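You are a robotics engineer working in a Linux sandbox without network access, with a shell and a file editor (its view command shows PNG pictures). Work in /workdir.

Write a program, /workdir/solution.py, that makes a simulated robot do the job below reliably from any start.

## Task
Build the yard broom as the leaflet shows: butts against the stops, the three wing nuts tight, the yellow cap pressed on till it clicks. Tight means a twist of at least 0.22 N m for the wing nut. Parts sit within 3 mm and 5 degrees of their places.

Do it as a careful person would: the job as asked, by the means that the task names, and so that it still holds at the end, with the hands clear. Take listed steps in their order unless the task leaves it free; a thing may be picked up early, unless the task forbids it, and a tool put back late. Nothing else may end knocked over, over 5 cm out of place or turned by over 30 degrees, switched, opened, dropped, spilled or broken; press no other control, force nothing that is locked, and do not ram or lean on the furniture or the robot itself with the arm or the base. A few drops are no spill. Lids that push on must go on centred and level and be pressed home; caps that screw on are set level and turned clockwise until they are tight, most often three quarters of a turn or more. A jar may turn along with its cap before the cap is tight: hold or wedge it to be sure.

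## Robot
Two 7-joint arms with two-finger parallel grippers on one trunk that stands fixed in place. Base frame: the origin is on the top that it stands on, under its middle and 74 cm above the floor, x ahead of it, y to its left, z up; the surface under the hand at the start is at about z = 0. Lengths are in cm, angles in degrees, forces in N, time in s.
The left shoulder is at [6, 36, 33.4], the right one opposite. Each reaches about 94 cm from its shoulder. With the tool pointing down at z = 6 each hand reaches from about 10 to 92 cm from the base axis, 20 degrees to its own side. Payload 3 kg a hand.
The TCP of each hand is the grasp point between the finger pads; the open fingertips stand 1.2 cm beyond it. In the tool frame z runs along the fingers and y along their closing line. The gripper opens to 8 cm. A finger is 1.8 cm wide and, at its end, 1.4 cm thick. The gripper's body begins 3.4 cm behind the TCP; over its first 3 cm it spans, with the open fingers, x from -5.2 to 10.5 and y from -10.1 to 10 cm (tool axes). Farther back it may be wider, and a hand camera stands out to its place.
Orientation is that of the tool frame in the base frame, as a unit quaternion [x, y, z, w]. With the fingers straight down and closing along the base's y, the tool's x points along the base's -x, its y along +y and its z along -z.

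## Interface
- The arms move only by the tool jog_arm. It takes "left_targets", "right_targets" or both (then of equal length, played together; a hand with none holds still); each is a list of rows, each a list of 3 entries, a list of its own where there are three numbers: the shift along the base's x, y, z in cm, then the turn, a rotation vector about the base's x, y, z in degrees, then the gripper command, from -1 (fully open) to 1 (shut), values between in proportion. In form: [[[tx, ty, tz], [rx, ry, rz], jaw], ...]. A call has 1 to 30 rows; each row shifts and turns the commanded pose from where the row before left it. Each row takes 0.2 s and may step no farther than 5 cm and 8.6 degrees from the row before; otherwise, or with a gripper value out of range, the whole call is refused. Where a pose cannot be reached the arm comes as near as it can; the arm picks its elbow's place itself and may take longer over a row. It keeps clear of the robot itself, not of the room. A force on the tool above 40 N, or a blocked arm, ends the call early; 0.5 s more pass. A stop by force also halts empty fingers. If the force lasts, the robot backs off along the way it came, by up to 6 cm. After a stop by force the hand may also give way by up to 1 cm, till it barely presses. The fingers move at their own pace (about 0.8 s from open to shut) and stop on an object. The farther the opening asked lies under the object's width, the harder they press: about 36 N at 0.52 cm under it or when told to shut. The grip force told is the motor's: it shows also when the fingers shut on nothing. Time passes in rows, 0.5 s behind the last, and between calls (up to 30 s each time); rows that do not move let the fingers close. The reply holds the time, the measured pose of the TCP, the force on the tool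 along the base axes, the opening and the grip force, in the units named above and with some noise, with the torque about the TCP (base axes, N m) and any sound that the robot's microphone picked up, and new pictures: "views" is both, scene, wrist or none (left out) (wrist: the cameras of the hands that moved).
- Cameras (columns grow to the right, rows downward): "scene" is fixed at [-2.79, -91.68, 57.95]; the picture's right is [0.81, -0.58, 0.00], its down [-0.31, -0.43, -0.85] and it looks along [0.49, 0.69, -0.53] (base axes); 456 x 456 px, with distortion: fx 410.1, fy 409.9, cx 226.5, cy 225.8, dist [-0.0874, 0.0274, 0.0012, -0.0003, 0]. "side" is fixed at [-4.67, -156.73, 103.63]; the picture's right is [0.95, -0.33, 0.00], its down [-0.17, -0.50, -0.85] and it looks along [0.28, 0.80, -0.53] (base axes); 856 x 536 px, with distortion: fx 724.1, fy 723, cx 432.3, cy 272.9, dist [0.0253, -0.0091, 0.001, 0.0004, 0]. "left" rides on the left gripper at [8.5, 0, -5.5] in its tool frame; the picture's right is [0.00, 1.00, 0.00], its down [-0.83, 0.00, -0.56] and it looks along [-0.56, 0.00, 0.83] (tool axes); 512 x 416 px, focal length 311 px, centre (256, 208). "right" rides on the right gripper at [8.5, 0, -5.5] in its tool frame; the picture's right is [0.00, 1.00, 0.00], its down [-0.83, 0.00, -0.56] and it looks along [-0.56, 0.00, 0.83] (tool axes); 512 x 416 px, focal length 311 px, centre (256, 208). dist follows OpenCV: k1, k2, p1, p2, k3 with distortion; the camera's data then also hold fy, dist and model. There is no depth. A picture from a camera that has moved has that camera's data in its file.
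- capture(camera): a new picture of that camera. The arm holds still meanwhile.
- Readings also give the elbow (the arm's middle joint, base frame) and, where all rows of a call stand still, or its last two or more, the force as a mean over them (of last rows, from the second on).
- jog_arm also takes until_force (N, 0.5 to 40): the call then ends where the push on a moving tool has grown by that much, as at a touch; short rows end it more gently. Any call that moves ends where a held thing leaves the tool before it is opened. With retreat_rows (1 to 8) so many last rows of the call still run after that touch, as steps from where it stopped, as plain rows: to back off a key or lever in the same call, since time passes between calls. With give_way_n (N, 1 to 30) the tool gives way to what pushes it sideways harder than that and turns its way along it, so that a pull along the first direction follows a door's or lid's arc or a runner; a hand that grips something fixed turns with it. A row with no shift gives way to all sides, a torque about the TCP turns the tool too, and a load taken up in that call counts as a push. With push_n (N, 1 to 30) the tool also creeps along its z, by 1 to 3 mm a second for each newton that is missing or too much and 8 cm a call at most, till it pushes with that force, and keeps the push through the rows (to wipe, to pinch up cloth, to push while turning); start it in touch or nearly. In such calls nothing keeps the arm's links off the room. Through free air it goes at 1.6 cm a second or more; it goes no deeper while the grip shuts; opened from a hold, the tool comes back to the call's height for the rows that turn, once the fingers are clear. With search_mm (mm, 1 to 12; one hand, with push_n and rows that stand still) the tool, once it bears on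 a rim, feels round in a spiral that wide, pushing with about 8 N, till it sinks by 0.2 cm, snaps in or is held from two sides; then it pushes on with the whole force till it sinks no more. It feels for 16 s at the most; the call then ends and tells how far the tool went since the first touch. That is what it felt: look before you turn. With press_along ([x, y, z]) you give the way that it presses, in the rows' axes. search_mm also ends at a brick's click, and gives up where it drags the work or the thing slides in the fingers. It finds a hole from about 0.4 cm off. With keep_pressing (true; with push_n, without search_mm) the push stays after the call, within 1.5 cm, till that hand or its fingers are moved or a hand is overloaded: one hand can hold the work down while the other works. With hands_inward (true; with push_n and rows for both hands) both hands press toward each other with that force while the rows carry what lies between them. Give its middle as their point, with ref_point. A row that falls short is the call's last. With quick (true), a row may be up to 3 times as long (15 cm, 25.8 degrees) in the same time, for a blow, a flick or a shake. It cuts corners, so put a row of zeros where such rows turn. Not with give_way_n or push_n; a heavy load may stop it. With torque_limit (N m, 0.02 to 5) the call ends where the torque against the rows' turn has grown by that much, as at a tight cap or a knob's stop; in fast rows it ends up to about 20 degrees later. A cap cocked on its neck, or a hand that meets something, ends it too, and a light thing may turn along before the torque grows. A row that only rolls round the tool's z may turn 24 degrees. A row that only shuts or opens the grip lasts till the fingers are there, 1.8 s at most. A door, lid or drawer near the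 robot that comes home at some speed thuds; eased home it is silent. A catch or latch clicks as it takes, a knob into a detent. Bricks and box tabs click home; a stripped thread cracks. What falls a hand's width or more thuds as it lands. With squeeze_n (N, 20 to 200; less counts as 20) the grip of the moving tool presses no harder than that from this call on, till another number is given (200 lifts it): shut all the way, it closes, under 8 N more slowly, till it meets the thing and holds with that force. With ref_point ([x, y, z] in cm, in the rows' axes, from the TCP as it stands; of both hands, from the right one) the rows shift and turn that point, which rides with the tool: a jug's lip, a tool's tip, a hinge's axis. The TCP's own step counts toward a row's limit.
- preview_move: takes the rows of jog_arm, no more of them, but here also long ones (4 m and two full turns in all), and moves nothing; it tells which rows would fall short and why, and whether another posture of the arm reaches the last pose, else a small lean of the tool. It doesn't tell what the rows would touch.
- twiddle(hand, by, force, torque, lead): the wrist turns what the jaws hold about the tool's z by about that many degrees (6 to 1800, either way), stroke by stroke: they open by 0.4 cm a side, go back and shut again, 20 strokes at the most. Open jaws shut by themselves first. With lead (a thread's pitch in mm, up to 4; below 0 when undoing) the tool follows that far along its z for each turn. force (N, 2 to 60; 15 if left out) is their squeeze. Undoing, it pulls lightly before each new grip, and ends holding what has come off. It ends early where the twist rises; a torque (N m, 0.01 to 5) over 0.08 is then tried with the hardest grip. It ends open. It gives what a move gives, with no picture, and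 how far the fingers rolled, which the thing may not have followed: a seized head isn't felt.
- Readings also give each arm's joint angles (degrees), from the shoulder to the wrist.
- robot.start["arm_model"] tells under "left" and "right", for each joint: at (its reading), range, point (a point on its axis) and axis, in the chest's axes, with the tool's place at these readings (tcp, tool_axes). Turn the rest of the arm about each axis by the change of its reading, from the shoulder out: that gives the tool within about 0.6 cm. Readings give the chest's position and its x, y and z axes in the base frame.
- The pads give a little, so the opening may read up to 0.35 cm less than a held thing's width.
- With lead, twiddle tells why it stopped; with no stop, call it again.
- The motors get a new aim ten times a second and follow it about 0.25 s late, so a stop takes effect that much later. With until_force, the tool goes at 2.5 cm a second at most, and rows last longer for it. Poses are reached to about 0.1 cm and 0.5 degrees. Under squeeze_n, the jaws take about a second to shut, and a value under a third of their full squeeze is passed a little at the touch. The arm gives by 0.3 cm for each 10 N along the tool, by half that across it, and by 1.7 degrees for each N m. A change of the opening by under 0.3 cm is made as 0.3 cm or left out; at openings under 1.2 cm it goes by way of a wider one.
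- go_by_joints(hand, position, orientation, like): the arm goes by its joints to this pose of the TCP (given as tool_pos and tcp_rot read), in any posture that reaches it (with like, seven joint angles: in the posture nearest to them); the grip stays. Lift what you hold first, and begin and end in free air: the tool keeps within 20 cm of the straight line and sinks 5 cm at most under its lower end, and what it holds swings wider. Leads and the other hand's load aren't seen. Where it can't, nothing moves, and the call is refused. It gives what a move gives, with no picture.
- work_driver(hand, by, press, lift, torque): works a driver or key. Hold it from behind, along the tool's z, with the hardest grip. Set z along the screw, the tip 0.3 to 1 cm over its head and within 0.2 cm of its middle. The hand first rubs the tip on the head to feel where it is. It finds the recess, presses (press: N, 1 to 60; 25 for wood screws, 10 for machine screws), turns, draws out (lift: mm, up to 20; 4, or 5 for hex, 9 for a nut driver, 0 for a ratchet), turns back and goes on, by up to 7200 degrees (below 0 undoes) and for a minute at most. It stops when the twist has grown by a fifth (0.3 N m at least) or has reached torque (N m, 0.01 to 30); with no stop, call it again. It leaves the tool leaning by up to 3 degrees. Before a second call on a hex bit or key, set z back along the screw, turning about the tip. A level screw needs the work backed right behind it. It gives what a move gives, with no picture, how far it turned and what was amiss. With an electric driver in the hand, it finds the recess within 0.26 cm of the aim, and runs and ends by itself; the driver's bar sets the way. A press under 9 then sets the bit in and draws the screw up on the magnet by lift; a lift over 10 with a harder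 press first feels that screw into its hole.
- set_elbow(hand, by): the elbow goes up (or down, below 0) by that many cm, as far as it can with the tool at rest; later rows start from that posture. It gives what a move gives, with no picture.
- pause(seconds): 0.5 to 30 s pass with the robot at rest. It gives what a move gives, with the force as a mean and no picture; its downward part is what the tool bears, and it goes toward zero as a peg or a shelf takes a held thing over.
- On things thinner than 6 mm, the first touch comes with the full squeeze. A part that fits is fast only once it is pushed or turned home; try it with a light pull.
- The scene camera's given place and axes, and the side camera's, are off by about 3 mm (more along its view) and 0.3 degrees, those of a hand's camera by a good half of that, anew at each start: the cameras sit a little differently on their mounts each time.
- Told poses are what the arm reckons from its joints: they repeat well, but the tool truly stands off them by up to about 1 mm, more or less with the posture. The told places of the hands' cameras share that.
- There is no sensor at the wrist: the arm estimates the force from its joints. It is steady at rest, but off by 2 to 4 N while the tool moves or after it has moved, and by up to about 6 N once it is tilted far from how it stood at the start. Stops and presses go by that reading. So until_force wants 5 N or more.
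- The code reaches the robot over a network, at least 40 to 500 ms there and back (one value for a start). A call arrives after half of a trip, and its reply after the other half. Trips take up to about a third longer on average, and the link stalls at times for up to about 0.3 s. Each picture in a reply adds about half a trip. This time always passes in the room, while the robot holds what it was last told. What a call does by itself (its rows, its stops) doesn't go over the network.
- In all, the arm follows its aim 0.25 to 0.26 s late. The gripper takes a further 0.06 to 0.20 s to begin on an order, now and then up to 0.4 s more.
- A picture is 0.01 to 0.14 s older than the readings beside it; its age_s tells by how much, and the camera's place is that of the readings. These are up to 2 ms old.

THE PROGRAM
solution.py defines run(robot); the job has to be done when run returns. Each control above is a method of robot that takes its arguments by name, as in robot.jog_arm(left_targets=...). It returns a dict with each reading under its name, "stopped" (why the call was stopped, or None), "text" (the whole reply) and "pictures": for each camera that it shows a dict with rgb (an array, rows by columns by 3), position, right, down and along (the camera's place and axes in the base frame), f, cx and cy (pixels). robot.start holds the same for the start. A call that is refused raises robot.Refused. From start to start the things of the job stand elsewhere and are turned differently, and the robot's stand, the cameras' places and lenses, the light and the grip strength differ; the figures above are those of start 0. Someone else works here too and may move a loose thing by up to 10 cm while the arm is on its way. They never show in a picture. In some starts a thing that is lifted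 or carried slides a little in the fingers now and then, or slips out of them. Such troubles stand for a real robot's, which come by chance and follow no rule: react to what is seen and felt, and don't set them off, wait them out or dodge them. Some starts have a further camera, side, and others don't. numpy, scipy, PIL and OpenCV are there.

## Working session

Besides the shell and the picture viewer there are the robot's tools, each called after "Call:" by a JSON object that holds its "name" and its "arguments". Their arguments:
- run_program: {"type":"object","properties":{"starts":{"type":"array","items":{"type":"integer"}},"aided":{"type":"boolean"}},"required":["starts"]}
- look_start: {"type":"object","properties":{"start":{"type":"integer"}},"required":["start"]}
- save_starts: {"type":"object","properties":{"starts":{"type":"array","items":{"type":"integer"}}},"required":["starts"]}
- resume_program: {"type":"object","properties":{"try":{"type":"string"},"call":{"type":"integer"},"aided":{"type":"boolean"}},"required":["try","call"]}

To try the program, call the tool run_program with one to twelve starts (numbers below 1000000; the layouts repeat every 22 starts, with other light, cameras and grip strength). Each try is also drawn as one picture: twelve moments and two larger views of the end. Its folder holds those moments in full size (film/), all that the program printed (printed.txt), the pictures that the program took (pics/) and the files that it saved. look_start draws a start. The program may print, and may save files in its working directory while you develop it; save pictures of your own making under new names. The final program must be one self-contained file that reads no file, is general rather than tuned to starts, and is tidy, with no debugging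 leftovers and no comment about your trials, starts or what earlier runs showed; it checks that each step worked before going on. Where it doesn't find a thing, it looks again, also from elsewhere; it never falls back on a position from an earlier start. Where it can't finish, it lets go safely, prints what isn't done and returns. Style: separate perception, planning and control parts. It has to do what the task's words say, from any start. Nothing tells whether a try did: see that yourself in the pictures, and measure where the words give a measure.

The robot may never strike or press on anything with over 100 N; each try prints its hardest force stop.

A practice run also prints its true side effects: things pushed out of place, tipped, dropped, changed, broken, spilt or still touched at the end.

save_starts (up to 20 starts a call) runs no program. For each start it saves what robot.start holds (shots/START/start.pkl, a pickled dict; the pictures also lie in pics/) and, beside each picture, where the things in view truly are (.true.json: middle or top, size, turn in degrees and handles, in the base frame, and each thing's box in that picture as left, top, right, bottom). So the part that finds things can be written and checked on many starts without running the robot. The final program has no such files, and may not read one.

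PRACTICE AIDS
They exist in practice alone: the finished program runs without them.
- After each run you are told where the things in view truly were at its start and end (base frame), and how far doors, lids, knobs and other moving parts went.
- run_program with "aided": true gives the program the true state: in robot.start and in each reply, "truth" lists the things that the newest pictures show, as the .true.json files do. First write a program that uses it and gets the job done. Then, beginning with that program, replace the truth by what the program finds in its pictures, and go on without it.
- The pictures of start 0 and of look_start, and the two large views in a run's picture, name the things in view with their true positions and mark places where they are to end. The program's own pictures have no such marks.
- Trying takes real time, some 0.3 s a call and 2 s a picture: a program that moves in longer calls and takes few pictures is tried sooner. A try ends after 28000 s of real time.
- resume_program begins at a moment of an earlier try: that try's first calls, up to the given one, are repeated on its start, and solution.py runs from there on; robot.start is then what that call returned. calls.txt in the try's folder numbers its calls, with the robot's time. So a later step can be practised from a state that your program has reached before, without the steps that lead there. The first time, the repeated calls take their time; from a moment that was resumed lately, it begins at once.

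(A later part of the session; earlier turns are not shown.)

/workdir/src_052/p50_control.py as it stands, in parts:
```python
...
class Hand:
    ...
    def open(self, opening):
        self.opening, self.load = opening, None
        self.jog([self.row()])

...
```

```bash
cd /workdir && ls runs/052_start128/pics | grep png | sort -n | tail -60 | tr '\n' ' '; echo; wc -l runs/052_start128/calls.txt; tail -150 runs/052_start128/calls.txt | cut -c1-220
```

```text
1423_left.png 1433_right.png 1455_right.png 1489_left.png 1495_right.png 1504_left.png 1523_left.png 1533_right.png 1542_left.png 1560_left.png 1569_left.png 1577_right.png 1587_right.png 1606_left.png 1614_left.png 1623_right.png 1633_right.png 1657_left.png 1660_left.png 1668_left.png 1676_right.png 1701_left.png 1708_right.png 1717_left.png 1736_left.png 1744_left.png 1754_right.png 1764_right.png 1786_left.png 1790_left.png 1793_left.png 1801_left.png 1809_right.png 1823_right.png 1843_left.png 1853_right.png 1862_left.png 1879_left.png 1885_right.png 1894_left.png 1912_left.png 1921_left.png 1929_right.png 1942_right.png 1958_left.png 1961_left.png 1972_left.png 1975_left.png 1978_left.png 1985_left.png 1987_left.png 1996_left.png 1998_left.png 2007_left.png 2009_left.png 2019_left.png 2021_left.png 2039_left.png 2051_left.png 2063_left.png 
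1999 runs/052_start128/calls.txt
1850 3129.6 s jog_arm
1851 3129.9 s preview_move
1852 3136.0 s jog_arm
1853 3137.4 s jog_arm
1854 3138.2 s jog_arm
1855 3138.4 s preview_move
1856 3141.2 s jog_arm
1857 3142.2 s jog_arm
1858 3143.7 s go_by_joints
1859 3144.6 s jog_arm
1860 3145.4 s jog_arm
1861 3147.3 s jog_arm
1862 3150.1 s jog_arm
1863 3151.1 s jog_arm
1864 3152.6 s jog_arm
1865 3152.7 s preview_move
1866 3154.9 s jog_arm
1867 3155.7 s jog_arm
1868 3155.9 s preview_move
1869 3158.7 s jog_arm
1870 3159.7 s jog_arm
1871 3161.1 s jog_arm
1872 3162.0 s jog_arm
1873 3163.0 s jog_arm
1874 3164.3 s jog_arm
1875 3165.1 s jog_arm
1876 3166.1 s jog_arm
1877 3167.5 s jog_arm
1878 3168.7 s preview_move
1879 3174.5 s jog_arm
1880 3177.3 s jog_arm
1881 3177.4 s preview_move
1882 3181.0 s jog_arm
1883 3181.8 s jog_arm
1884 3182.1 s preview_move
1885 3183.5 s jog_arm
1886 3184.3 s jog_arm
1887 3189.5 s preview_move
1888 3193.1 s jog_arm
1889 3194.1 s jog_arm
1890 3195.7 s jog_arm
1891 3200.7 s jog_arm
1892 3202.1 s jog_arm
1893 3206.9 s jog_arm
1894 3208.3 s jog_arm
1895 3208.4 s preview_move
1896 3210.8 s jog_arm
1897 3211.6 s jog_arm
1898 3212.0 s preview_move
1899 3214.6 s jog_arm
1900 3215.4 s jog_arm
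1901 3217.4 s preview_move
1902 3219.4 s jog_arm
1903 3220.2 s jog_arm
1904 3223.4 s jog_arm
1905 3225.8 s jog_arm
1906 3227.1 s jog_arm
1907 3228.5 s jog_arm
1908 3228.6 s preview_move
1909 3232.1 s jog_arm
1910 3232.8 s jog_arm
1911 3234.1 s jog_arm
1912 3234.9 s jog_arm
1913 3236.7 s jog_arm
1914 3238.3 s jog_arm
1915 3241.1 s jog_arm
1916 3242.4 s jog_arm
1917 3243.4 s jog_arm
1918 3244.4 s jog_arm
1919 3244.5 s preview_move
1920 3246.1 s jog_arm
1921 3246.8 s jog_arm
1922 3248.2 s jog_arm
1923 3248.9 s jog_arm
1924 3250.7 s jog_arm
1925 3252.3 s jog_arm
1926 3255.4 s jog_arm
1927 3256.7 s jog_arm
1928 3273.9 s jog_arm
1929 3274.9 s jog_arm
1930 3275.0 s preview_move
1931 3276.6 s jog_arm
1932 3277.4 s jog_arm
1933 3278.7 s jog_arm
1934 3279.4 s jog_arm
1935 3281.2 s jog_arm
1936 3282.8 s jog_arm
1937 3285.2 s jog_arm
1938 3286.5 s jog_arm
1939 3303.4 s jog_arm
1940 3304.2 s jog_arm
1941 3304.3 s preview_move
1942 3305.9 s jog_arm
1943 3306.7 s jog_arm
1944 3308.0 s jog_arm
1945 3308.8 s jog_arm
1946 3310.6 s jog_arm
1947 3313.1 s jog_arm
1948 3314.4 s jog_arm
1949 3331.7 s jog_arm
1950 3334.7 s jog_arm
1951 3337.9 s jog_arm
1952 3338.7 s jog_arm
1953 3340.3 s jog_arm
1954 3341.9 s jog_arm
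1955 3343.1 s jog_arm
1956 3343.9 s jog_arm
1957 3344.8 s jog_arm
1958 3346.2 s jog_arm
1959 3347.1 s jog_arm
1960 3348.0 s jog_arm
1961 3348.2 s preview_move
1962 3350.6 s jog_arm
1963 3351.4 s jog_arm
1964 3351.7 s preview_move
1965 3353.9 s jog_arm
1966 3355.5 s jog_arm
1967 3356.7 s jog_arm
1968 3357.4 s jog_arm
1969 3358.6 s jog_arm
1970 3360.0 s jog_arm
1971 3360.8 s jog_arm
1972 3361.8 s jog_arm
1973 3361.9 s preview_move
1974 3364.5 s jog_arm
1975 3365.3 s jog_arm
1976 3365.6 s preview_move
1977 3367.8 s jog_arm
1978 3368.8 s jog_arm
1979 3370.4 s jog_arm
1980 3371.2 s jog_arm
1981 3372.2 s jog_arm
1982 3373.6 s jog_arm
1983 3374.4 s jog_arm
1984 3375.4 s jog_arm
1985 3375.5 s preview_move
1986 3378.0 s jog_arm
1987 3378.8 s jog_arm
1988 3379.2 s preview_move
1989 3381.4 s jog_arm
1990 3382.2 s jog_arm
1991 3384.1 s jog_arm
1992 3384.9 s jog_arm
1993 3385.9 s jog_arm
1994 3387.5 s jog_arm
1995 3388.3 s jog_arm
1996 3389.3 s jog_arm
1997 3389.4 s preview_move
1998 3393.0 s jog_arm
1999 3395.2 s go_by_joints
```

```bash
cd /workdir && ls src && grep -n "def \|^class " src/p70* | head -120
```

```text
p00_head.py
p10_shapes.py
p20_view.py
p30_find.py
p40_plan.py
p50_control.py
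p60_handle.py
p70_job.py
17:class Job(Handler):
20:    def __init__(self, robot):
25:    def take_stock(self):
48:    def place_shell(self, way):
57:    def butt_gaps(self, hand=None):
61:        def measure(point, height):
76:    def lay_bundle(self, way):
89:    def leave(self, hand, way, opening):
95:    def close_gaps(self):
116:    def thread(self, way):
127:        def over(height):
150:    def sight_stud(self, hand, seat, yaw):
166:    def start_on_stud(self, way, yaw):
172:            def over(height):
188:    def fit_washer(self, way):
197:    def grip_nut(self, hand, nut, stance):
206:    def come_to_nut(self, hand, nut, sense=CLOCKWISE):
217:    def take_anew(self, hand, nut, stance, angle=180.0):
223:    def fit_nut(self, way):
229:    def resume_nut(self, nut):
233:    def run_down(self, hand, nut, stance):
249:    def hold_broom(self, kind):
258:    def slide(self, hand, sites, step):
267:    def slide_back(self, way):
276:    def follow_holder(self, hand):
283:    def straighten(self, aim=0.0):
308:    def widest_gap(self):
326:    def butt_up(self):
338:    def straddle(self):
346:    def turn_tight(self, hand, nut):
362:    def slacken(self, hand, nut):
373:    def nuts_in_turn(self):
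377:    def check_butts(self):
387:    def clamp_bundles(self):
399:    def tighten(self):
416:    def way_back(self):
422:    def sight_spigot(self, views):
431:    def before_spigot(self, hand, distance, height=0.0, aside=0.0):
438:    def line_up(self, hand, height):
456:    def start_on_handle(self, hand):
472:    def depth(self, hand):
477:    def push_on(self, way):
496:    def way_to_go(self, hand, thing):
515:    def press_home(self, hand, thing):
531:    def press_grip(self, hand, grip, left, force):
537:    def press_cap(self, hand, cap, left, force):
550:    def finish(self):
557:    def advance(self):
579:    def recover(self, thorough):
586:    def started(self):
590:    def progress(self):
594:    def undone(self):
602:    def work(self):
626:def run(robot):
```

```bash
cd /workdir && cat src/p70_job.py
```

```text
# ======================================================================================
# The job
# ======================================================================================

# Half turns that bring a started nut near its washer, and the twist (N m) that it is tightened with.
RUN_DOWN, TWIST = 10, 0.45
# The angle by which that twist swings the handle in the head.
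TWIST_SWING = 0.3
# The widest gap that may be left between a butt and its stop, and how often the bundles are clamped to get under it.
MOST_GAP, MOST_CLAMPINGS = 0.2, 4
# The pushes that are tried in turn on a part that is not yet home.
PRESSES = (22, 30, 38)


class Job(Handler):
    """The steps of the leaflet."""

    def __init__(self, robot):
        super().__init__(robot)
        self.butts_home = self.clamped = self.tight = self.finished = False
        self.clampings, self.flaws = 0, []

    def take_stock(self):
        """Find the fixtures and all the parts."""
        shop, views = self.shop, []
        left, right = (hand.tool.p[1] for hand in self.hands)
        for shift in (0, -5, 4):
            views += self.survey(survey_tour(left, right, shift))
            trays, leaflets, bundles = find_trays(views), find_leaflets(views), find_bundles(views)
            if trays and leaflets and len(bundles) > 4:
                break
        else:
            raise Trouble("the work place is not to be recognised")
        shop.furnish(trays[0], leaflets[0], find_wall(views, trays[0].p[1] + 35),
                     np.median([pose(BUNDLE_LENGTH * EX)[1] for pose in bundles]))
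        shop.parts += [Thing(WASHER, trays[0] @ Pose(rest)) for rest in WASHERS_ON_TRAY]
        for kind, count, _ in sorted(STEPS, key=lambda step: step[0] is NUT):
            for pose in itertools.islice(self.sightings(kind, views, []), count - len(shop.all(kind))):
                shop.parts.append(Thing(kind, pose))
            while len(shop.all(kind)) < count:
                shop.parts.append(Thing(kind, next(self.search(kind, trays[0].p))))
        log(*[f'stock {t.kind.name} {fp(t.pose)}\n' for t in shop.parts + shop.fixtures])
        dump_shop(shop)
        shop.choose_site()

    def place_shell(self, way):
        self.transfer(way)
        shell = way.thing
        off = self.shop.site.inv() @ shell.pose
        if np.linalg.norm(off.p) > 1.0 or abs(off.yaw) > 3.0:
            raise Trouble("the shell is not where the broom is to be built")
        shell.seat = way.seat
        self.shop.set_site(shell.pose)

    def butt_gaps(self, hand=None):
        """How far each bundle in the shell is from its stop. One that a look from right above misses counts as lost."""
        gaps = dict.fromkeys(self.shop.fitted(BUNDLE))

        def measure(point, height):
            view = self.look_down(point, height, hand)
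            self.sight_broom(view)
            gaps.update({bundle: butt_gap(bundle.pose, view) for bundle, gap in gaps.items() if gap is None})
            log('SEATS', [None if o is None else round(float(o), 2) for o in gaps.values()])

        measure(np.mean([bundle.pose(2.5 * EX) for bundle in gaps], axis=0), 22)
        for bundle in gaps:
            if gaps[bundle] is None:
                measure(bundle.pose(4 * EX), 19)
                bundle.lost = gaps[bundle] is None
        if None in gaps.values():
            raise Trouble("a bundle does not lie in its groove")
        return list(gaps.values())

    def lay_bundle(self, way):
        """Drop a bundle into its groove, a little short of the stop; the fingers stay above its neighbours."""
        hand = self.take(way)
        release = way.target @ Pose((0.5, 0, 0.95), turn(-3 * EY))
        self.bring(hand, raised(hand.placing(release), 5))
        self.check_load(hand)
        hand.move(raised(hand.placing(release), 1.5))
        hand.settle(raised(hand.placing(release), 1.5))
        hand.sink(hand.placing(release)[2], step=0.5)
        self.leave(hand, way, hand.width + 0.9)
        self.butts_home = False
        self.butt_gaps(hand)

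    def leave(self, hand, way, opening):
        """Let a thing go in its seat."""
        hand.open(opening)
        way.thing.seat, way.thing.pose = way.seat, self.shop.site @ way.seat
        hand.withdraw()

    def close_gaps(self):
        """Slide the shell under the bundles till all the butts are against the stops."""
        shop, shell, hand = self.shop, self.shop.one(SHELL), None
        for _ in range(3):
            gap = max(self.butt_gaps(hand))
            if gap < 0.15:
                self.butts_home = True
                return
            picks = shop.picks(shell, shell.pose, without=[thing for thing in shop.parts if thing.seat])
            if not picks:
                break
            arm, grasp = min(picks, key=lambda pick: pick[1].cost)
            hand = self.hand(arm)
            self.seize(hand, shell, grasp)
            start = hand.tool.p
            hand.feel(-(gap + 0.3) * shell.pose.R[:, 0], 15, 0.2)
            hand.open(grasp.opening)
            shop.set_site(shell.pose.shifted((hand.tool.p - start) * (1, 1, 0)))
            hand.withdraw()
        raise Trouble("the butts do not come up to the stops")

    def thread(self, way):
        """Put the bar, the handle or the cover on its studs."""
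        shop, thing, seat, hand = self.shop, way.thing, way.seat, self.hand(way.arm)
        studs = {BAR.name: STUDS[:2], HANDLE.name: STUDS[2:], COVER.name: STUDS}[thing.kind.name]
        rise = STUD_TOP - lowest(moved(seat, balls(thing.kind.solids)))
        holes = seat.inv()(studs + (STUD_TOP - rise) * EZ)
        hand.opening = 8.0
        self.bring(hand, raised(way.arm.stance(way.target @ way.grasp.tool), rise + 4))
        self.sight_broom(hand.look())
        self.take(way)

        def over(height):
            return hand.placing((shop.site @ seat).shifted(height * EZ))

        self.bring(hand, over(rise + 2.0))
        self.check_load(hand)
        for _ in range(4):
            hand.move(over(rise + 0.5))
            self.check_load(hand)
            hand.settle(over(rise + 0.35), 0.045, hand.held(holes))
            if not hand.sink(over(rise - 1.0)[2], step=0.15) and self.check_load(hand) < 1.5:
                break
            hand.move(raised(hand.stance, 2.0))
        else:
            raise Trouble(f"the {thing.kind.name} does not go on its studs")
        hand.sink(over(0)[2], step=0.2)
        log('seated', (shop.site.inv() @ thing.pose).p)
        self.leave(hand, way, hand.width + 1.0)
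        if not self.refit(thing, hand.look()) or not lies_at(thing.kind, thing.pose, shop.site @ seat):
            thing.seat, thing.lost = None, True
            raise Trouble(f"the {thing.kind.name} does not sit on its studs")
        log('off', fp((shop.site @ seat).inv() @ thing.pose))
        thing.pose = shop.site @ seat

    def sight_stud(self, hand, seat, yaw):
        """Where a stud stands, as this hand sees it from straight above, and that view. Its washer marks it best."""
        shop = self.shop
        stances = [backed(np.r_[shop.site(seat.p)[:2], STUD_TOP, yaw + spin, 0, 0], 6.0, -6.3)
                   for spin in (0, -45, 45, -90, -135, -180)]
        self.bring_to_any(hand, sorted(stances, key=lambda stance: (max(0.5 - hand.arm.ease(stance), 0),
                                                                    shop.was_refused(hand.arm, stance),
                                                                    bool(hand.load and shop.over_fan(stance[:3])))))
        view = hand.look()
        self.sight_broom(view)
        ringed = all(np.linalg.norm(free.p - seat.p) > 1.0 for free in shop.free_seats(WASHER))
        point = shop.site(seat.p) if ringed else np.r_[shop.site(seat.p)[:2], STUD_TOP]
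        fit = fit_from_above(ring_shape if ringed else stud_shape, point, view)
        log('stud', fit.pose.p - point, round(fit.share, 2), round(fit.ends, 2))
        return (fit.pose.p if fit.share > 0.55 else point)[:2], view

    def start_on_stud(self, way, yaw):
        """Take a washer or a nut, and slip it over the end of its stud."""
        hand, underside = self.take(way), way.thing.kind.solids[0].low[2]
        for attempt in range(4):
            spot, _ = self.sight_stud(hand, way.seat, yaw)

            def over(height):
                axes = turn(wrap(yaw - hand.stance[3]) * EZ) @ rests_level(0)(hand.load.pose).R
                return hand.placing(Pose((*spot, STUD_TOP - underside + height), axes))

            hand.move(raised(over(1.0), 2.0), over(1.0))
            self.check_load(hand)
            hand.settle(over(0.3), 0.04, [hand.held.p])
            hand.sink(over(-0.9)[2], 7.0, 0.1)
            if hand.tool.p[2] > over(-0.5)[2]:
                hand.jog([hand.row()] * 2, push_n=5, **({"search_mm": 3} if attempt else {}))
            log('depth', hand.tool.p[2] - over(0)[2])
            if hand.tool.p[2] < over(-0.5)[2]:
                return hand
            hand.move(raised(hand.stance, 1.5))
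        raise Trouble(f"the {way.thing.kind.name} does not go on its stud")

    def fit_washer(self, way):
        hand, washer = self.start_on_stud(way, way.arm.stance(way.target @ way.grasp.tool)[3]), way.thing
        self.leave(hand, way, way.grasp.opening)
        fit = fit_from_above(ring_shape, washer.pose.p, hand.look())
        log('ring', fit.pose.p - washer.pose.p, fit.share)
        if fit.share < 0.45 or np.linalg.norm(fit.pose.p - washer.pose.p) > 0.6:
            washer.lost = True
            raise Trouble("the washer does not lie on its stud")

    def grip_nut(self, hand, nut, stance):
        """Shut the fingers on the boss of a nut that is on its stud."""
        hand.move(stance)
        hand.settle(stance, 0.08)
        hand.shut()
        if not hand.grips(2 * BOSS_RADIUS):
            nut.lost = hand.width < 2 * BOSS_RADIUS
            raise Trouble("the fingers missed the wing nut on its stud")

    def come_to_nut(self, hand, nut, sense=CLOCKWISE):
        """Look how a nut stands on its stud, and take it with room for a stroke; tell the stance for that."""
        middle, hand.opening = hand.arm.mid_yaw(nut.pose.p), WING_CLEARANCE
        spot, view = self.sight_stud(hand, nut.seat, middle + 45)
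        start = middle - 60 * sense
        yaw = start + wrap(wing_yaw((*spot, nut.seat.p[2]), view) - start, 180)
        stance = np.r_[spot, nut.seat.p[2] + NUT_GRIP, yaw, 0, 0]
        self.travel(hand, raised(stance, LIFT + 1), [stance])
        self.grip_nut(hand, nut, stance)
        return stance

    def take_anew(self, hand, nut, stance, angle=180.0):
        """Let the nut go, turn the hand by this angle, and take the nut again."""
        hand.opening, hand.load = WING_CLEARANCE, None
        hand.jog([hand.row()] + [hand.row(spin=angle / 8 * EZ)] * 8)
        self.grip_nut(hand, nut, np.r_[stance[:3], hand.stance[3], 0, 0])

    def fit_nut(self, way):
        hand, nut = self.start_on_stud(way, way.arm.mid_yaw(way.target.p) + 90), way.thing
        nut.seat = way.seat
        log('nut starts at', nut.pose.p[2])
        self.run_down(hand, nut, np.r_[nut.pose.p[:2], nut.seat.p[2] + NUT_GRIP])

    def resume_nut(self, nut):
        hand = self.hand((self.shop.turners(nut.seat) or self.shop.team()[1:])[0])
        self.run_down(hand, nut, self.come_to_nut(hand, nut))

    def run_down(self, hand, nut, stance):
        """Run the nut in the fingers down till just over its washer. Tight before the others are down, it would tip the cover.

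        The twist that is felt wavers, so a nut counts as down early only if it resists twice in a row.
        """
        stops = 0
        while not nut.home:
            stopped = hand.stroke(15, **({"torque_limit": 0.35} if nut.half_turns else {"push_n": 5})) and nut.half_turns > 0
            stops, nut.half_turns = (stops + 1, nut.half_turns) if stopped else (0, nut.half_turns + 1)
            nut.home = stops == 2 or nut.half_turns >= RUN_DOWN
            if not nut.home:
                self.take_anew(hand, nut, stance, 0.0 if stopped else 180.0)
        hand.open(WING_CLEARANCE)
        nut.pose = self.shop.site @ nut.seat
        hand.withdraw()

    def hold_broom(self, kind):
        """Take hold of the broom by its cover, its handle or its grip; tell the hand."""
        arm, grasp = self.shop.steadying(kind)
        self.seize(self.hand(arm), self.shop.one(kind), grasp)
        if kind is COVER:
            self.shop.set_site(rests_level(0)(self.shop.one(COVER).pose))
        self.together = True
        return self.hand(arm)

    def slide(self, hand, sites, step):
        """Slide the broom, which this hand has by the cover, through these poses of its shell; tell whether it got there."""
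        held = hand.tool.inv() @ rests_level(0)(self.shop.one(COVER).pose)
        hand.jog(hand.rows([hand.arm.stance(site @ held.inv()) for site in sites], step, 2.5 * step)[:30], until_force=20)
        arrived = not hand.stopped
        self.shop.set_site(rests_level(0)(hand.tool @ held))
        self.free_hands()
        return arrived

    def slide_back(self, way):
        """Slide the broom along the table to where it was to be built."""
        shop, hand = self.shop, self.hand(way.arm)
        self.seize(hand, way.thing, way.grasp)
        if not self.slide(hand, [shop.planned], 1.0):
            shop.planned = shop.site
        if self.tight and shop.loose(GRIP):
            self.check_butts()

    def follow_holder(self, hand):
        """The hand that holds the head gives way to the pushes of this one, and the broom goes with it."""
        holder = self.other(hand)
        before = holder.tool.p
        holder.read(max(hand.reply, holder.reply, key=lambda reply: reply["clock"]))
        self.shop.set_site(self.shop.site.shifted((holder.tool.p - before) * (1, 1, 0)))

    def straighten(self, aim=0.0):
        """The handle has play in its channel: swing it to this angle with the head. Tell whether it is near that.

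        The arms give, the more so once the handle is clamped, so each push is sized by what the last has brought about.
        """
        shop, off, swing_by = self.shop, 0.0, 0.0
        for attempt in range(6):
            view = self.look_down(shop.site(9 * EX), 34)
            self.sight_broom(view)
            before, off = off, handle_swing(shop.site, view) - aim
            log('ASKEW', off + aim)
            shop.swing_handle(off + aim)
            if abs(off) < 0.35 or attempt == 5:
                return abs(off) < 0.5
            if before * off < 0:
                swing_by *= off / (before - off)
            else:
                swing_by = 0.8 * off + (swing_by - before + off) * bool(attempt)
            self.hold_broom(COVER)
            hand = self.hold_broom(GRIP if shop.fitted(GRIP) else HANDLE)
            lever = (hand.tool.p - shop.site(STUDS[2])) * (1, 1, 0)
            hand.push(np.cross(EZ, lever) * -np.radians(swing_by), 15, 0.15)
            hand.jog([hand.row()] * 2)
< truncated lines 306-329 >
...ngle in (2.0, 0.0, 0.0, 0.0, 0.0):
            hand = self.hold_broom(COVER)
            turned = self.shop.site @ Pose.flat(KNOB_X, 0, 0, angle) @ Pose(-KNOB_X * EX)
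            self.slide(hand, [turned, turned @ Pose(-push * EX)], 0.2)
            before, gap = gap, self.widest_gap()
            if gap < 0.13 or before - 0.04 < gap < MOST_GAP:
                return
            push = np.clip(2.5 * gap, 1.0, 2.0)

    def straddle(self):
        """Stand the fingers of one hand either side of the handle, lest the broom turn with a nut; tell the other hand."""
        self.straighten(-TWIST_SWING)
        arm, grasp = self.shop.straddling()
        self.reach_for(self.hand(arm), self.shop.one(HANDLE), grasp)
        self.together = True
        return self.other(self.hand(arm))

    def turn_tight(self, hand, nut):
        """Turn a nut till it resists; tell how far the hand turned for that."""
        stance = self.come_to_nut(hand, nut)
        nut.tight = True
        for strokes in range(2 * RUN_DOWN):
            if hand.stroke(7, torque_limit=TWIST):
                break
            self.take_anew(hand, nut, stance)
        else:
            raise Trouble("a wing nut does not grow tight")
        log('tight after', strokes, stance[3] - hand.stance[3], hand.moment, hand.width, fp(self.shop.site))
        turned = stance[3] - hand.stance[3] + 180 * strokes
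        hand.open(WING_CLEARANCE)
        hand.withdraw()
        return turned

    def slacken(self, hand, nut):
        """Undo a nut till it is clear of its washer."""
        stance = self.come_to_nut(hand, nut, -CLOCKWISE)
        hand.stroke(7, -CLOCKWISE)
        for _ in range(2):
            self.take_anew(hand, nut, stance, -180.0)
            hand.stroke(15, -CLOCKWISE)
        nut.tight = False
        hand.open(WING_CLEARANCE)
        hand.withdraw()

    def nuts_in_turn(self):
        """First the nut whose twist swings the stops toward the butts, then the other on the bar, then that on the handle."""
        return sorted(self.shop.fitted(NUT), key=lambda nut: (nut.seat.p[0] > 0, -nut.seat.p[1]))

    def check_butts(self):
        """If a butt has left its stop since the bundles were clamped, slacken the nuts for another try."""
        if self.clampings < MOST_CLAMPINGS and self.widest_gap() > MOST_GAP:
            self.clamped = self.tight = False
            hand = self.straddle()
            for nut in reversed(self.nuts_in_turn()):
                if nut.tight:
                    self.slacken(hand, nut)
            self.free_hands()

    def clamp_bundles(self):
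        """Tighten the two nuts on the bar."""
        nuts = self.nuts_in_turn()[:2]
        if not any(nut.tight for nut in nuts):
            self.butt_up()
        hand = self.straddle()
        for nut in nuts:
            self.turn_tight(hand, nut)
        self.free_hands()
        self.clamped, self.clampings = True, self.clampings + 1
        self.check_butts()

    def tighten(self):
        """Tighten the nut on the handle, then go round all three till none gives.

        The fingers slip round a tight nut by some 35 degrees, till they meet its wings.
        """
        hand, nuts = self.straddle(), self.nuts_in_turn()
        self.turn_tight(hand, nuts[2])
        for _ in range(4):
            if max([self.turn_tight(hand, nut) for nut in nuts]) < 70:
                break
        else:
            raise Trouble("the wing nuts do not stay tight")
        self.free_hands()
        self.tight = True
        if not self.way_back():
            self.check_butts()

    def way_back(self):
        """The slide, if one is called for, that takes the broom back to its place. Half clamped, it would shed bundles."""
        if self.tight:
            return self.shop.way_back(1.5 * self.clampings if self.shop.loose(GRIP) else 6.0)
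        return None if self.clampings or any(nut.tight for nut in self.shop.all(NUT)) else self.shop.way_back(6.0)

    def sight_spigot(self, views):
        """Correct the handle's pose from views of its end; tell whether they show it."""
        handle = self.shop.one(HANDLE)
        fit = fit_spigot(handle.pose, views)
        log('spigot', fp(handle.pose @ Pose(HANDLE_LENGTH * EX)), '->', fp(fit.pose @ Pose(HANDLE_LENGTH * EX)), round(fit.share, 2), round(fit.ends, 2), 'in head', fp(self.shop.site.inv() @ fit.pose))
        if fit.share > 0.47:
            self.shop.correct(handle, fit.pose)
        return fit.share > 0.47

    def before_spigot(self, hand, distance, height=0.0, aside=0.0):
        """The stance that holds the load in line with the handle, its mouth this far from the handle's end."""
        handle = self.shop.one(HANDLE).pose
        axes = tool_pose((0, 0, 0), handle.yaw).R @ hand.held.R
        axes = swing(axes[:, 0], handle.R[:, 0]) @ axes
        return hand.placing(Pose(handle((HANDLE_LENGTH + distance, aside, 0)) + height * EZ, axes))

    def line_up(self, hand, height):
        """Look at the handle's end from two sides, and bring the mouth of the load just before it."""
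        self.follow_holder(hand)
        hand.move(self.before_spigot(hand, 1.2, 4.0))
        for distance, rise in ((0.0, 4.0), (-0.8, 5.5), (1.0, 5.5)):
            views = []
            for aside in (-2.0, 2.0):
                hand.move(self.before_spigot(hand, distance, rise, aside))
                views.append(hand.look())
            if self.sight_spigot(views):
                break
        else:
            raise Trouble("the end of the handle does not show")
        self.check_load(hand)
        hand.move(self.before_spigot(hand, 1.0, 3.5))
        hand.settle(self.before_spigot(hand, 0.7, 0.6), 0.06, [hand.held.p])
        hand.sink(self.before_spigot(hand, 0.7, height)[2], step=0.15)

    def start_on_handle(self, hand):
        """Slip the mouth of the load over the handle's end. Where it butts, twist it, or try higher and lower."""
        handle = self.shop.one(HANDLE)
        for height in (0, 0.13, -0.13, 0.26, -0.26, 0, 0.4, -0.4):
            self.line_up(hand, height)
            inward, hand.clicked = -handle.pose.R[:, 0], False
            hand.feel((1.2 - self.depth(hand)) * inward, 8.0, 0.1)
            log('started', height, self.depth(hand), handle.pose.inv()(hand.load.pose.p), hand.force)
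            if self.depth(hand) < 0.9:
                hand.jog([hand.row(spin=angle * inward) for angle in (4, -4, -4, 4) * 2], push_n=7, press_along=inward.tolist())
                log('twisted', self.depth(hand), handle.pose.inv()(hand.load.pose.p), hand.force)
            if self.depth(hand) > 0.9:
                return
            hand.move(hand.stance + np.r_[-2.0 * inward, 0, 0, 0])
        raise Trouble(f"the {hand.load.kind.name} does not go on the handle")

    def depth(self, hand):
        """How far the mouth of the load has gone past the handle's end."""
        self.follow_holder(hand)
        return HANDLE_LENGTH - self.shop.one(HANDLE).pose.inv()(hand.load.pose.p)[0]

    def push_on(self, way):
        """Push the grip or the cap onto the handle while the other hand holds the head."""
        thing, hand = way.thing, self.take(way)
        self.bring(hand, self.before_spigot(hand, 1.2, 4.0))
        self.together = True
        self.hold_broom(COVER)
        self.start_on_handle(hand)
        inward, length = -self.shop.one(HANDLE).pose.R[:, 0], HANDLE_LENGTH - along_handle(thing.kind)
        left = length - self.depth(hand)
        thing.seat = way.seat
        goal = hand.tool.p + left * inward
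        hand.feel((left + 0.2) * inward, 10, 0.45)
        if thing.kind is GRIP:
            hand.push(((goal - hand.tool.p) @ inward + 1.0) * inward, 20, 0.15)
        log('pushed', (goal - hand.tool.p) @ inward, hand.force, hand.reply.get('heard'))
        hand.open(way.grasp.opening)
        hand.withdraw()
        self.press_home(hand, thing)

    def way_to_go(self, hand, thing):
        """How far the grip or the cap is from home."""
        handle, home = self.shop.one(HANDLE), along_handle(thing.kind)
        self.follow_holder(hand)
        if thing.kind is GRIP:
            view = self.look_down(handle.pose(28 * EX), 22, hand)
            self.sight_spigot([view])
            mouth = (home + grip_gap(handle.pose, view)) * EX
        else:
            fit = fit_cap(handle.pose, self.look_down(handle.pose(31 * EX), 20, hand))
            log('on handle', fp(fit.pose), round(fit.share, 2), round(fit.ends, 2))
            mouth = handle.pose.inv()(fit.pose.p) if fit.share > 0.4 else (HANDLE_LENGTH + 1) * EX
        log('to go', thing.kind.name, mouth - home * EX)
        if not self.shop.seat_on_handle(thing.kind, handle.pose @ Pose(mouth)):
            thing.seat, thing.lost = None, True
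            raise Trouble(f"the {thing.kind.name} is not on the handle")
        self.shop.correct(thing, handle.pose @ Pose(mouth))
        return mouth[0] - home

    def press_home(self, hand, thing):
        """Press the grip till it is seen to be home, the cap till it clicks; ever harder, the other hand holding the head."""
        if not self.together:
            self.hold_broom(COVER)
        for force in (*PRESSES, None):
            left = self.way_to_go(hand, thing)
            if thing.kind is CAP and not (force or hand.clicked) and left < 0.5:
                self.flaws.append("the cap is pressed home, but no click was heard")
                hand.clicked = True
            thing.home = left < 0.25 if thing.kind is GRIP else hand.clicked
            if thing.home:
                return self.free_hands()
            if force:
                (self.press_grip if thing.kind is GRIP else self.press_cap)(hand, thing, left, force)
        raise Trouble(f"the {thing.kind.name} does not go home")

    def press_grip(self, hand, grip, left, force):
        self.seize(hand, grip, grip_grasps(grip.pose)[0])
        hand.push(-(left + force / 15) * grip.pose.R[:, 0], force, 0.45)
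        hand.open(hand.width + 1.5)
        hand.withdraw()

    def press_cap(self, hand, cap, left, force):
        """The cap would slide in the fingers, so the shut fingers push on its loop. Both arms give under the push."""
        hand.opening, inward = 0.0, -cap.pose.R[:, 0] * (1, 1, 0)
        start = hand.arm.stance(tool_pose((*cap.pose((CAP_LENGTH + 1.5) * EX)[:2], FINGERTIP + 0.6), cap.pose.yaw))
        self.travel(hand, raised(start, LIFT + 1), [start])
        hand.settle(raised(start, LIFT), 0.1)
        if hand.sink(start[2], 8.0, 0.5):
            raise Trouble("the fingers met something behind the cap")
        hand.push((left + 0.7 + force / 14) * inward, force, 0.1)
        log('pressed', force, hand.tool.p - start[:3], hand.force, hand.reply.get('heard'))
        hand.move(start)
        hand.withdraw()

    def finish(self):
        """Set the handle straight, and take a last look at the bundles."""
        straight, gap = self.straighten(), self.widest_gap()
        self.flaws += ["the handle stays out of line with the head"] * (not straight)
        self.flaws += [f"a butt stays {10 * gap:.0f} mm off its stop"] * bool(gap > 1.5 * MOST_GAP)
        self.finished = True

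    def advance(self):
        """Do the next thing that the job calls for."""
        shop = self.shop
        if not shop.site:
            return self.take_stock()
        if not shop.loose(BUNDLE) and not self.butts_home:
            return self.close_gaps()
        way = self.way_back()
        if way:
            return self.slide_back(way)
        for thing in self.started():
            return self.resume_nut(thing) if thing.kind is NUT else self.press_home(self.hand(shop.team()[0]), thing)
        if not shop.loose(NUT) and not self.tight:
            return self.tighten() if self.clamped else self.clamp_bundles()
        if not shop.loose(CAP):
            return self.finish()
        way = shop.next_move()
        log('NEXT', way.thing.kind.name, way.arm.side, 'IN' if way.seat else 'aside' if way.grasp.opening else 'DRAG', way.arm.stance(way.thing.pose @ way.grasp.tool), way.arm.stance(way.target @ way.grasp.tool), fp(way.target))
        fit = {SHELL.name: self.place_shell, BUNDLE.name: self.lay_bundle, WASHER.name: self.fit_washer,
               NUT.name: self.fit_nut, GRIP.name: self.push_on, CAP.name: self.push_on}.get(way.thing.kind.name, self.thread)
        return fit(way) if way.seat else self.transfer(way)

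    def recover(self, thorough):
        """Whatever went wrong may have jolted the bundles, so they are checked anew while they show."""
        super().recover(thorough)
        shop = self.shop
        if not shop.fitted(BAR) and shop.site and not shop.in_the_way(moved(shop.site, balls(HEAD_ROOM.solids)), 0.0):
            self.butts_home = False

    def started(self):
        """The parts that are on the broom but have yet to be brought home."""
        return [thing for kind in (NUT, GRIP, CAP) for thing in self.shop.fitted(kind) if not thing.home]

    def progress(self):
        steps = (bool(self.shop.site), self.butts_home, self.clamped, self.tight)
        return sum(steps) + sum(bool(thing.seat) + thing.home for thing in self.shop.parts)

    def undone(self):
        """What remains to be done, in words."""
        counts = [(count - len(self.shop.fitted(kind)), kind.name) for kind, count, _ in STEPS]
        return ([f"{count} {name} to fit" for count, name in counts if count]
                + [f"a {thing.kind.name} to bring home" for thing in self.started()]
                + ["butts to bring to the stops"] * (not self.butts_home) + ["wing nuts to tighten"] * (not self.tight)
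                + ["handle to set straight"] * (not self.finished))

    def work(self):
        """Go on till the job is done, setting things right after each trouble. Give up where nothing comes of that."""
        best, steps, troubles, troubled = 0, 0, 0, False
        while self.undone():
            try:
                if troubled:
                    self.recover(troubles == 4)
                troubled = False
                self.advance()
            except (Trouble, self.robot.Refused) as trouble:
                log('TROUBLE', trouble); traceback.print_exc(file=_log)
                print(f"Trouble: {trouble}.")
                troubled, troubles = True, troubles + 1
                if troubles >= MOST_TROUBLES:
                    raise Trouble(str(trouble))
            steps += 1
            if self.progress() > best:
                best, steps, troubles = self.progress(), 0, 0
                self.shop.refused.clear()
                checkpoint(self)
            elif steps > MOST_MOVES / 2:
                raise Trouble("moving things about leads nowhere")


def run(robot):
    job = Job(robot)
    try:
        job.work()
    except Exception as error:
        print(f"Stopped: {error}.")
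    job.stand_down()
    left = job.undone() + job.flaws
    print(f"Not done: {', '.join(left)}." if left else "The broom is built.")
```

```bash
cd /workdir && python3 - <<'E'
from PIL import Image, ImageDraw
import glob,os
names=['1912_left','1921_left','1929_right','1942_right','1958_left','1961_left','1972_left','1975_left','1978_left','1985_left','1987_left','2063_left']
W=Image.new('RGB',(512*4,416*3))
for i,n in enumerate(names):
    im=Image.open(f'runs/052_start128/pics/{n}.png').convert('RGB')
    ImageDraw.Draw(im).text((5,5),n,fill=(255,0,0))
    W.paste(im,((i%4)*512,(i//4)*416))
W.save('/tmp/m128.png')
E
```

```text
(no output)
```

View /tmp/m128.png

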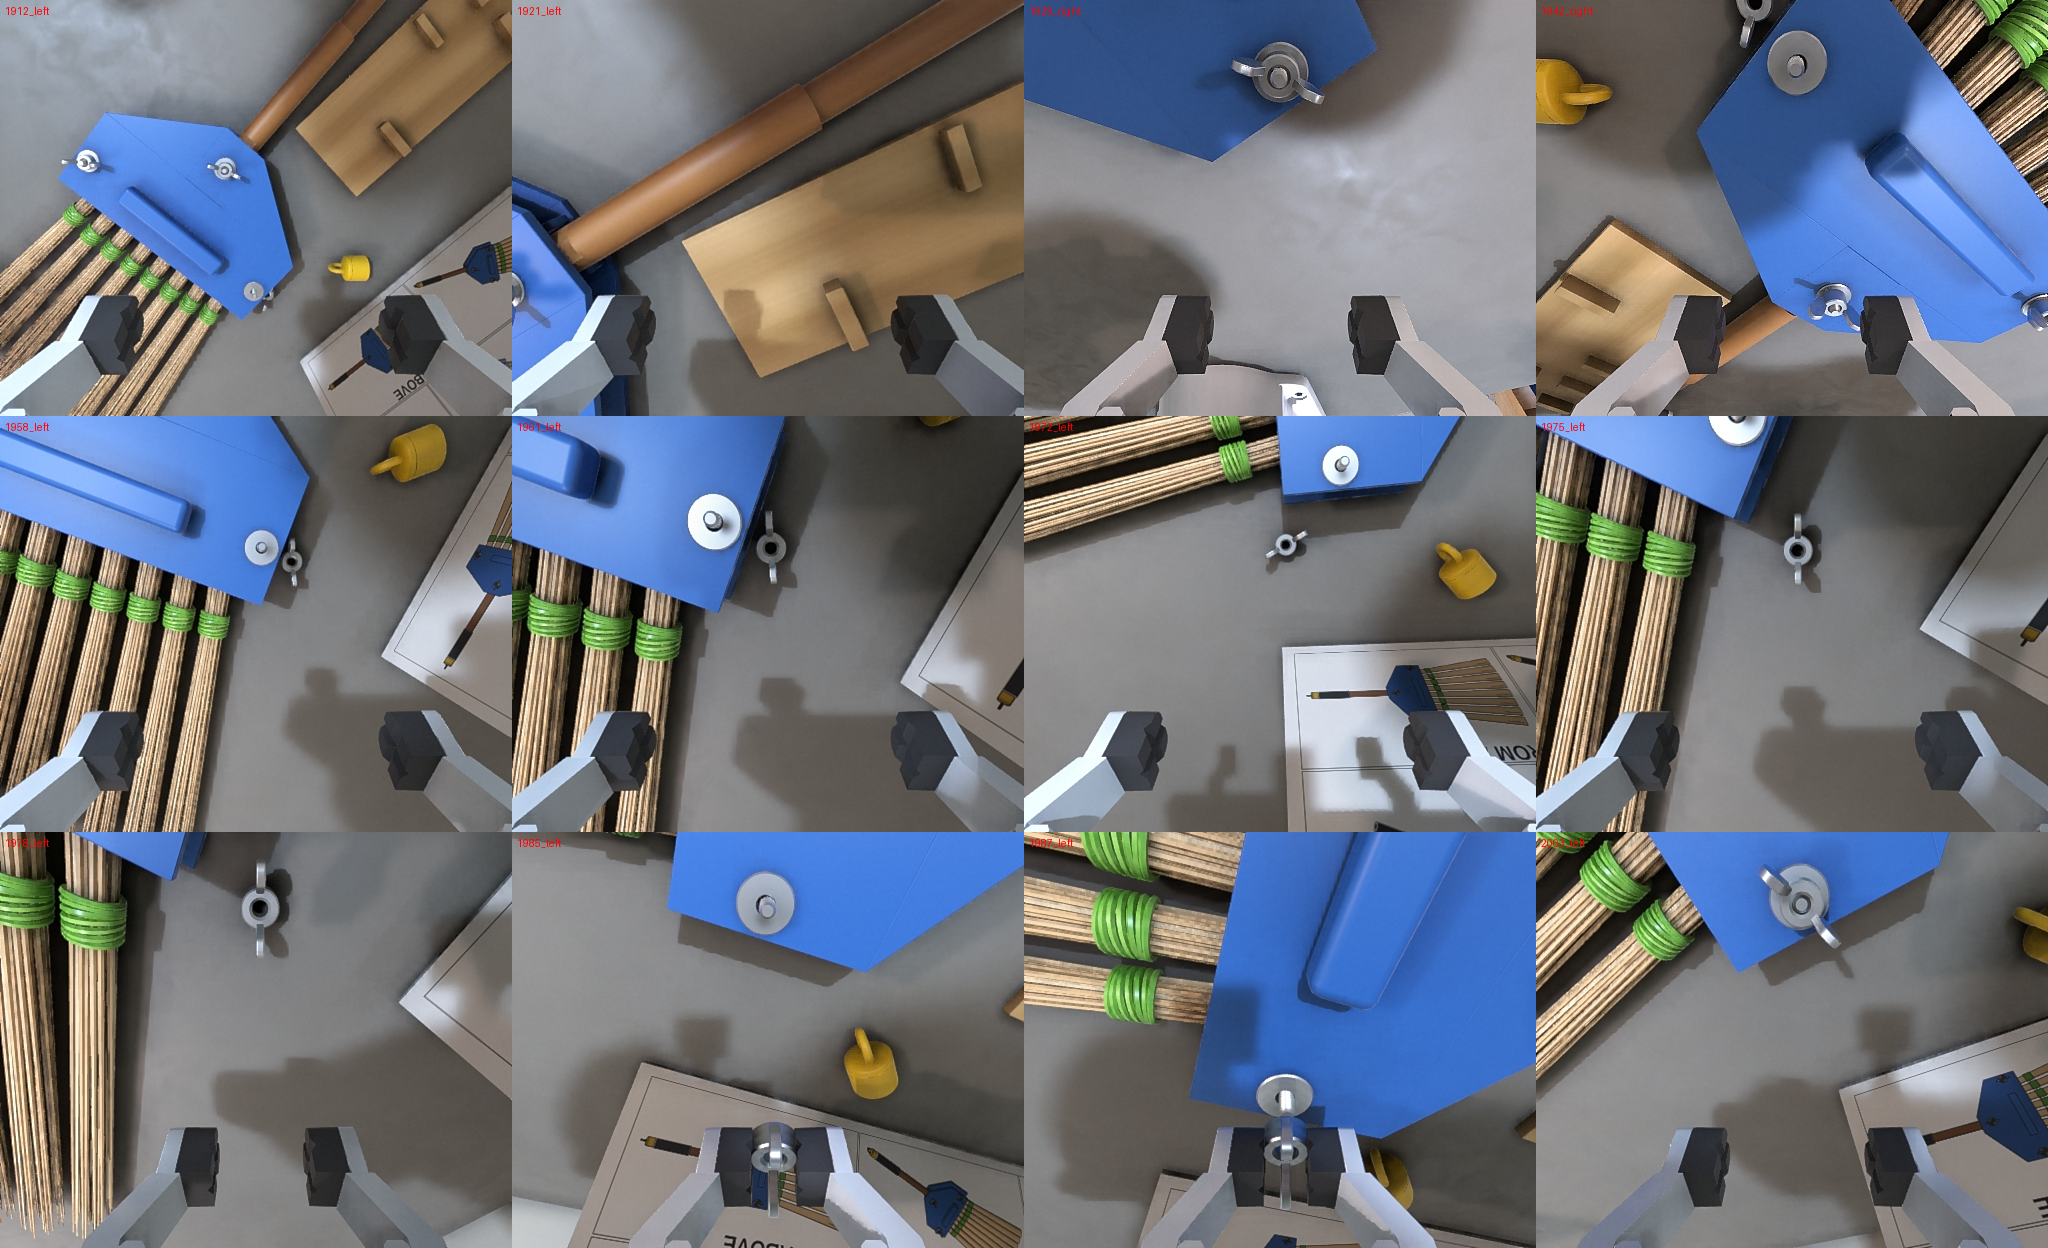

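```bash
cd /workdir && ls runs/052_start128/pics | grep png | sort -n | tr '\n' ' '; echo; ls runs/052_start128/film
```

```text
000_left.png 000_right.png 000_scene.png 000_side.png 003_right.png 006_right.png 011_right.png 013_right.png 020_left.png 024_left.png 029_left.png 034_left.png 041_left.png 045_left.png 048_left.png 056_left.png 074_left.png 082_left.png 098_left.png 106_left.png 119_left.png 122_left.png 135_left.png 138_left.png 151_left.png 154_left.png 170_left.png 177_left.png 189_left.png 192_left.png 208_left.png 211_left.png 228_left.png 231_left.png 235_left.png 239_left.png 247_left.png 250_left.png 257_left.png 261_left.png 268_left.png 271_left.png 276_left.png 280_left.png 287_left.png 294_left.png 305_left.png 308_left.png 313_left.png 317_left.png 324_left.png 333_right.png 345_right.png 354_left.png 360_left.png 364_left.png 371_left.png 374_left.png 386_left.png 389_left.png 394_left.png 398_left.png 406_left.png 412_left.png 424_left.png 427_left.png 431_left.png 438_left.png 445_left.png 449_left.png 460_left.png 463_left.png 467_left.png 471_left.png 479_left.png 482_left.png 485_left.png 488_left.png 497_right.png 507_right.png 515_left.png 521_left.png 534_left.png 537_left.png 540_left.png 546_left.png 549_left.png 552_left.png 560_left.png 562_left.png 568_left.png 573_left.png 577_left.png 583_left.png 594_left.png 596_left.png 602_left.png 606_left.png 613_left.png 617_left.png 631_left.png 634_left.png 640_left.png 652_left.png 654_left.png 657_left.png 661_left.png 667_left.png 688_right.png 698_left.png 707_right.png 717_right.png 719_right.png 726_right.png 733_left.png 750_left.png 752_left.png 758_left.png 764_left.png 771_left.png 773_left.png 779_left.png 782_left.png 790_left.png 792_left.png 845_left.png 858_left.png 863_left.png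 878_left.png 881_left.png 884_left.png 895_left.png 901_left.png 922_left.png 925_left.png 928_left.png 931_left.png 934_left.png 937_left.png 940_left.png 943_left.png 946_left.png 949_left.png 953_left.png 956_left.png 959_left.png 963_left.png 966_left.png 969_left.png 972_left.png 975_left.png 978_left.png 982_left.png 985_left.png 988_left.png 991_left.png 994_left.png 997_left.png 1004_left.png 1007_left.png 1010_left.png 1013_left.png 1016_left.png 1019_left.png 1022_left.png 1026_left.png 1032_right.png 1038_left.png 1042_left.png 1051_right.png 1054_right.png 1057_right.png 1064_left.png 1077_right.png 1080_right.png 1091_left.png 1111_left.png 1114_left.png 1117_left.png 1124_left.png 1126_left.png 1137_left.png 1140_left.png 1144_left.png 1147_left.png 1154_left.png 1156_left.png 1167_left.png 1171_left.png 1174_left.png 1177_left.png 1184_left.png 1186_left.png 1237_left.png 1249_left.png 1259_left.png 1272_left.png 1278_left.png 1285_left.png 1287_left.png 1341_right.png 1357_left.png 1364_right.png 1379_left.png 1382_left.png 1388_right.png 1397_left.png 1415_left.png 1423_left.png 1433_right.png 1455_right.png 1489_left.png 1495_right.png 1504_left.png 1523_left.png 1533_right.png 1542_left.png 1560_left.png 1569_left.png 1577_right.png 1587_right.png 1606_left.png 1614_left.png 1623_right.png 1633_right.png 1657_left.png 1660_left.png 1668_left.png 1676_right.png 1701_left.png 1708_right.png 1717_left.png 1736_left.png 1744_left.png 1754_right.png 1764_right.png 1786_left.png 1790_left.png 1793_left.png 1801_left.png 1809_right.png 1823_right.png 1843_left.png 1853_right.png 1862_left.png 1879_left.png 1885_right.png 1894_left.png 1912_left.png 1921_left.png 1929_right.png 1942_right.png 1958_left.png 1961_left.png 1972_left.png 1975_left.png 1978_left.png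 1985_left.png 1987_left.png 1996_left.png 1998_left.png 2007_left.png 2009_left.png 2019_left.png 2021_left.png 2039_left.png 2051_left.png 2063_left.png 
00_0s.png
01_112s.png
02_179s.png
03_346s.png
04_527s.png
05_891s.png
06_1101s.png
07_1508s.png
08_1855s.png
09_2534s.png
10_2959s.png
11_3395s.png
```

```bash
cd /workdir && cat > /tmp/mont.py <<'E'
import sys
from PIL import Image, ImageDraw
run=sys.argv[1]; names=sys.argv[3:]; out=sys.argv[2]
n=len(names); cols=4; rows=(n+3)//4
W=Image.new('RGB',(512*cols,416*rows))
for i,nm in enumerate(names):
    im=Image.open(f'runs/{run}/pics/{nm}.png').convert('RGB')
    ImageDraw.Draw(im).text((5,5),nm,fill=(255,0,0))
    W.paste(im,((i%cols)*512,(i//cols)*416))
W.save(out)
E
python3 /tmp/mont.py 052_start128 /tmp/a.png 488_left 515_left 521_left 534_left 537_left 540_left 546_left 549_left 552_left 560_left 562_left 568_left 573_left 577_left 583_left 594_left
python3 /tmp/mont.py 052_start128 /tmp/b.png 596_left 602_left 606_left 613_left 617_left 631_left 634_left 640_left 652_left 654_left 657_left 661_left 667_left 688_right 698_left 707_right
```

```text
(no output)
```

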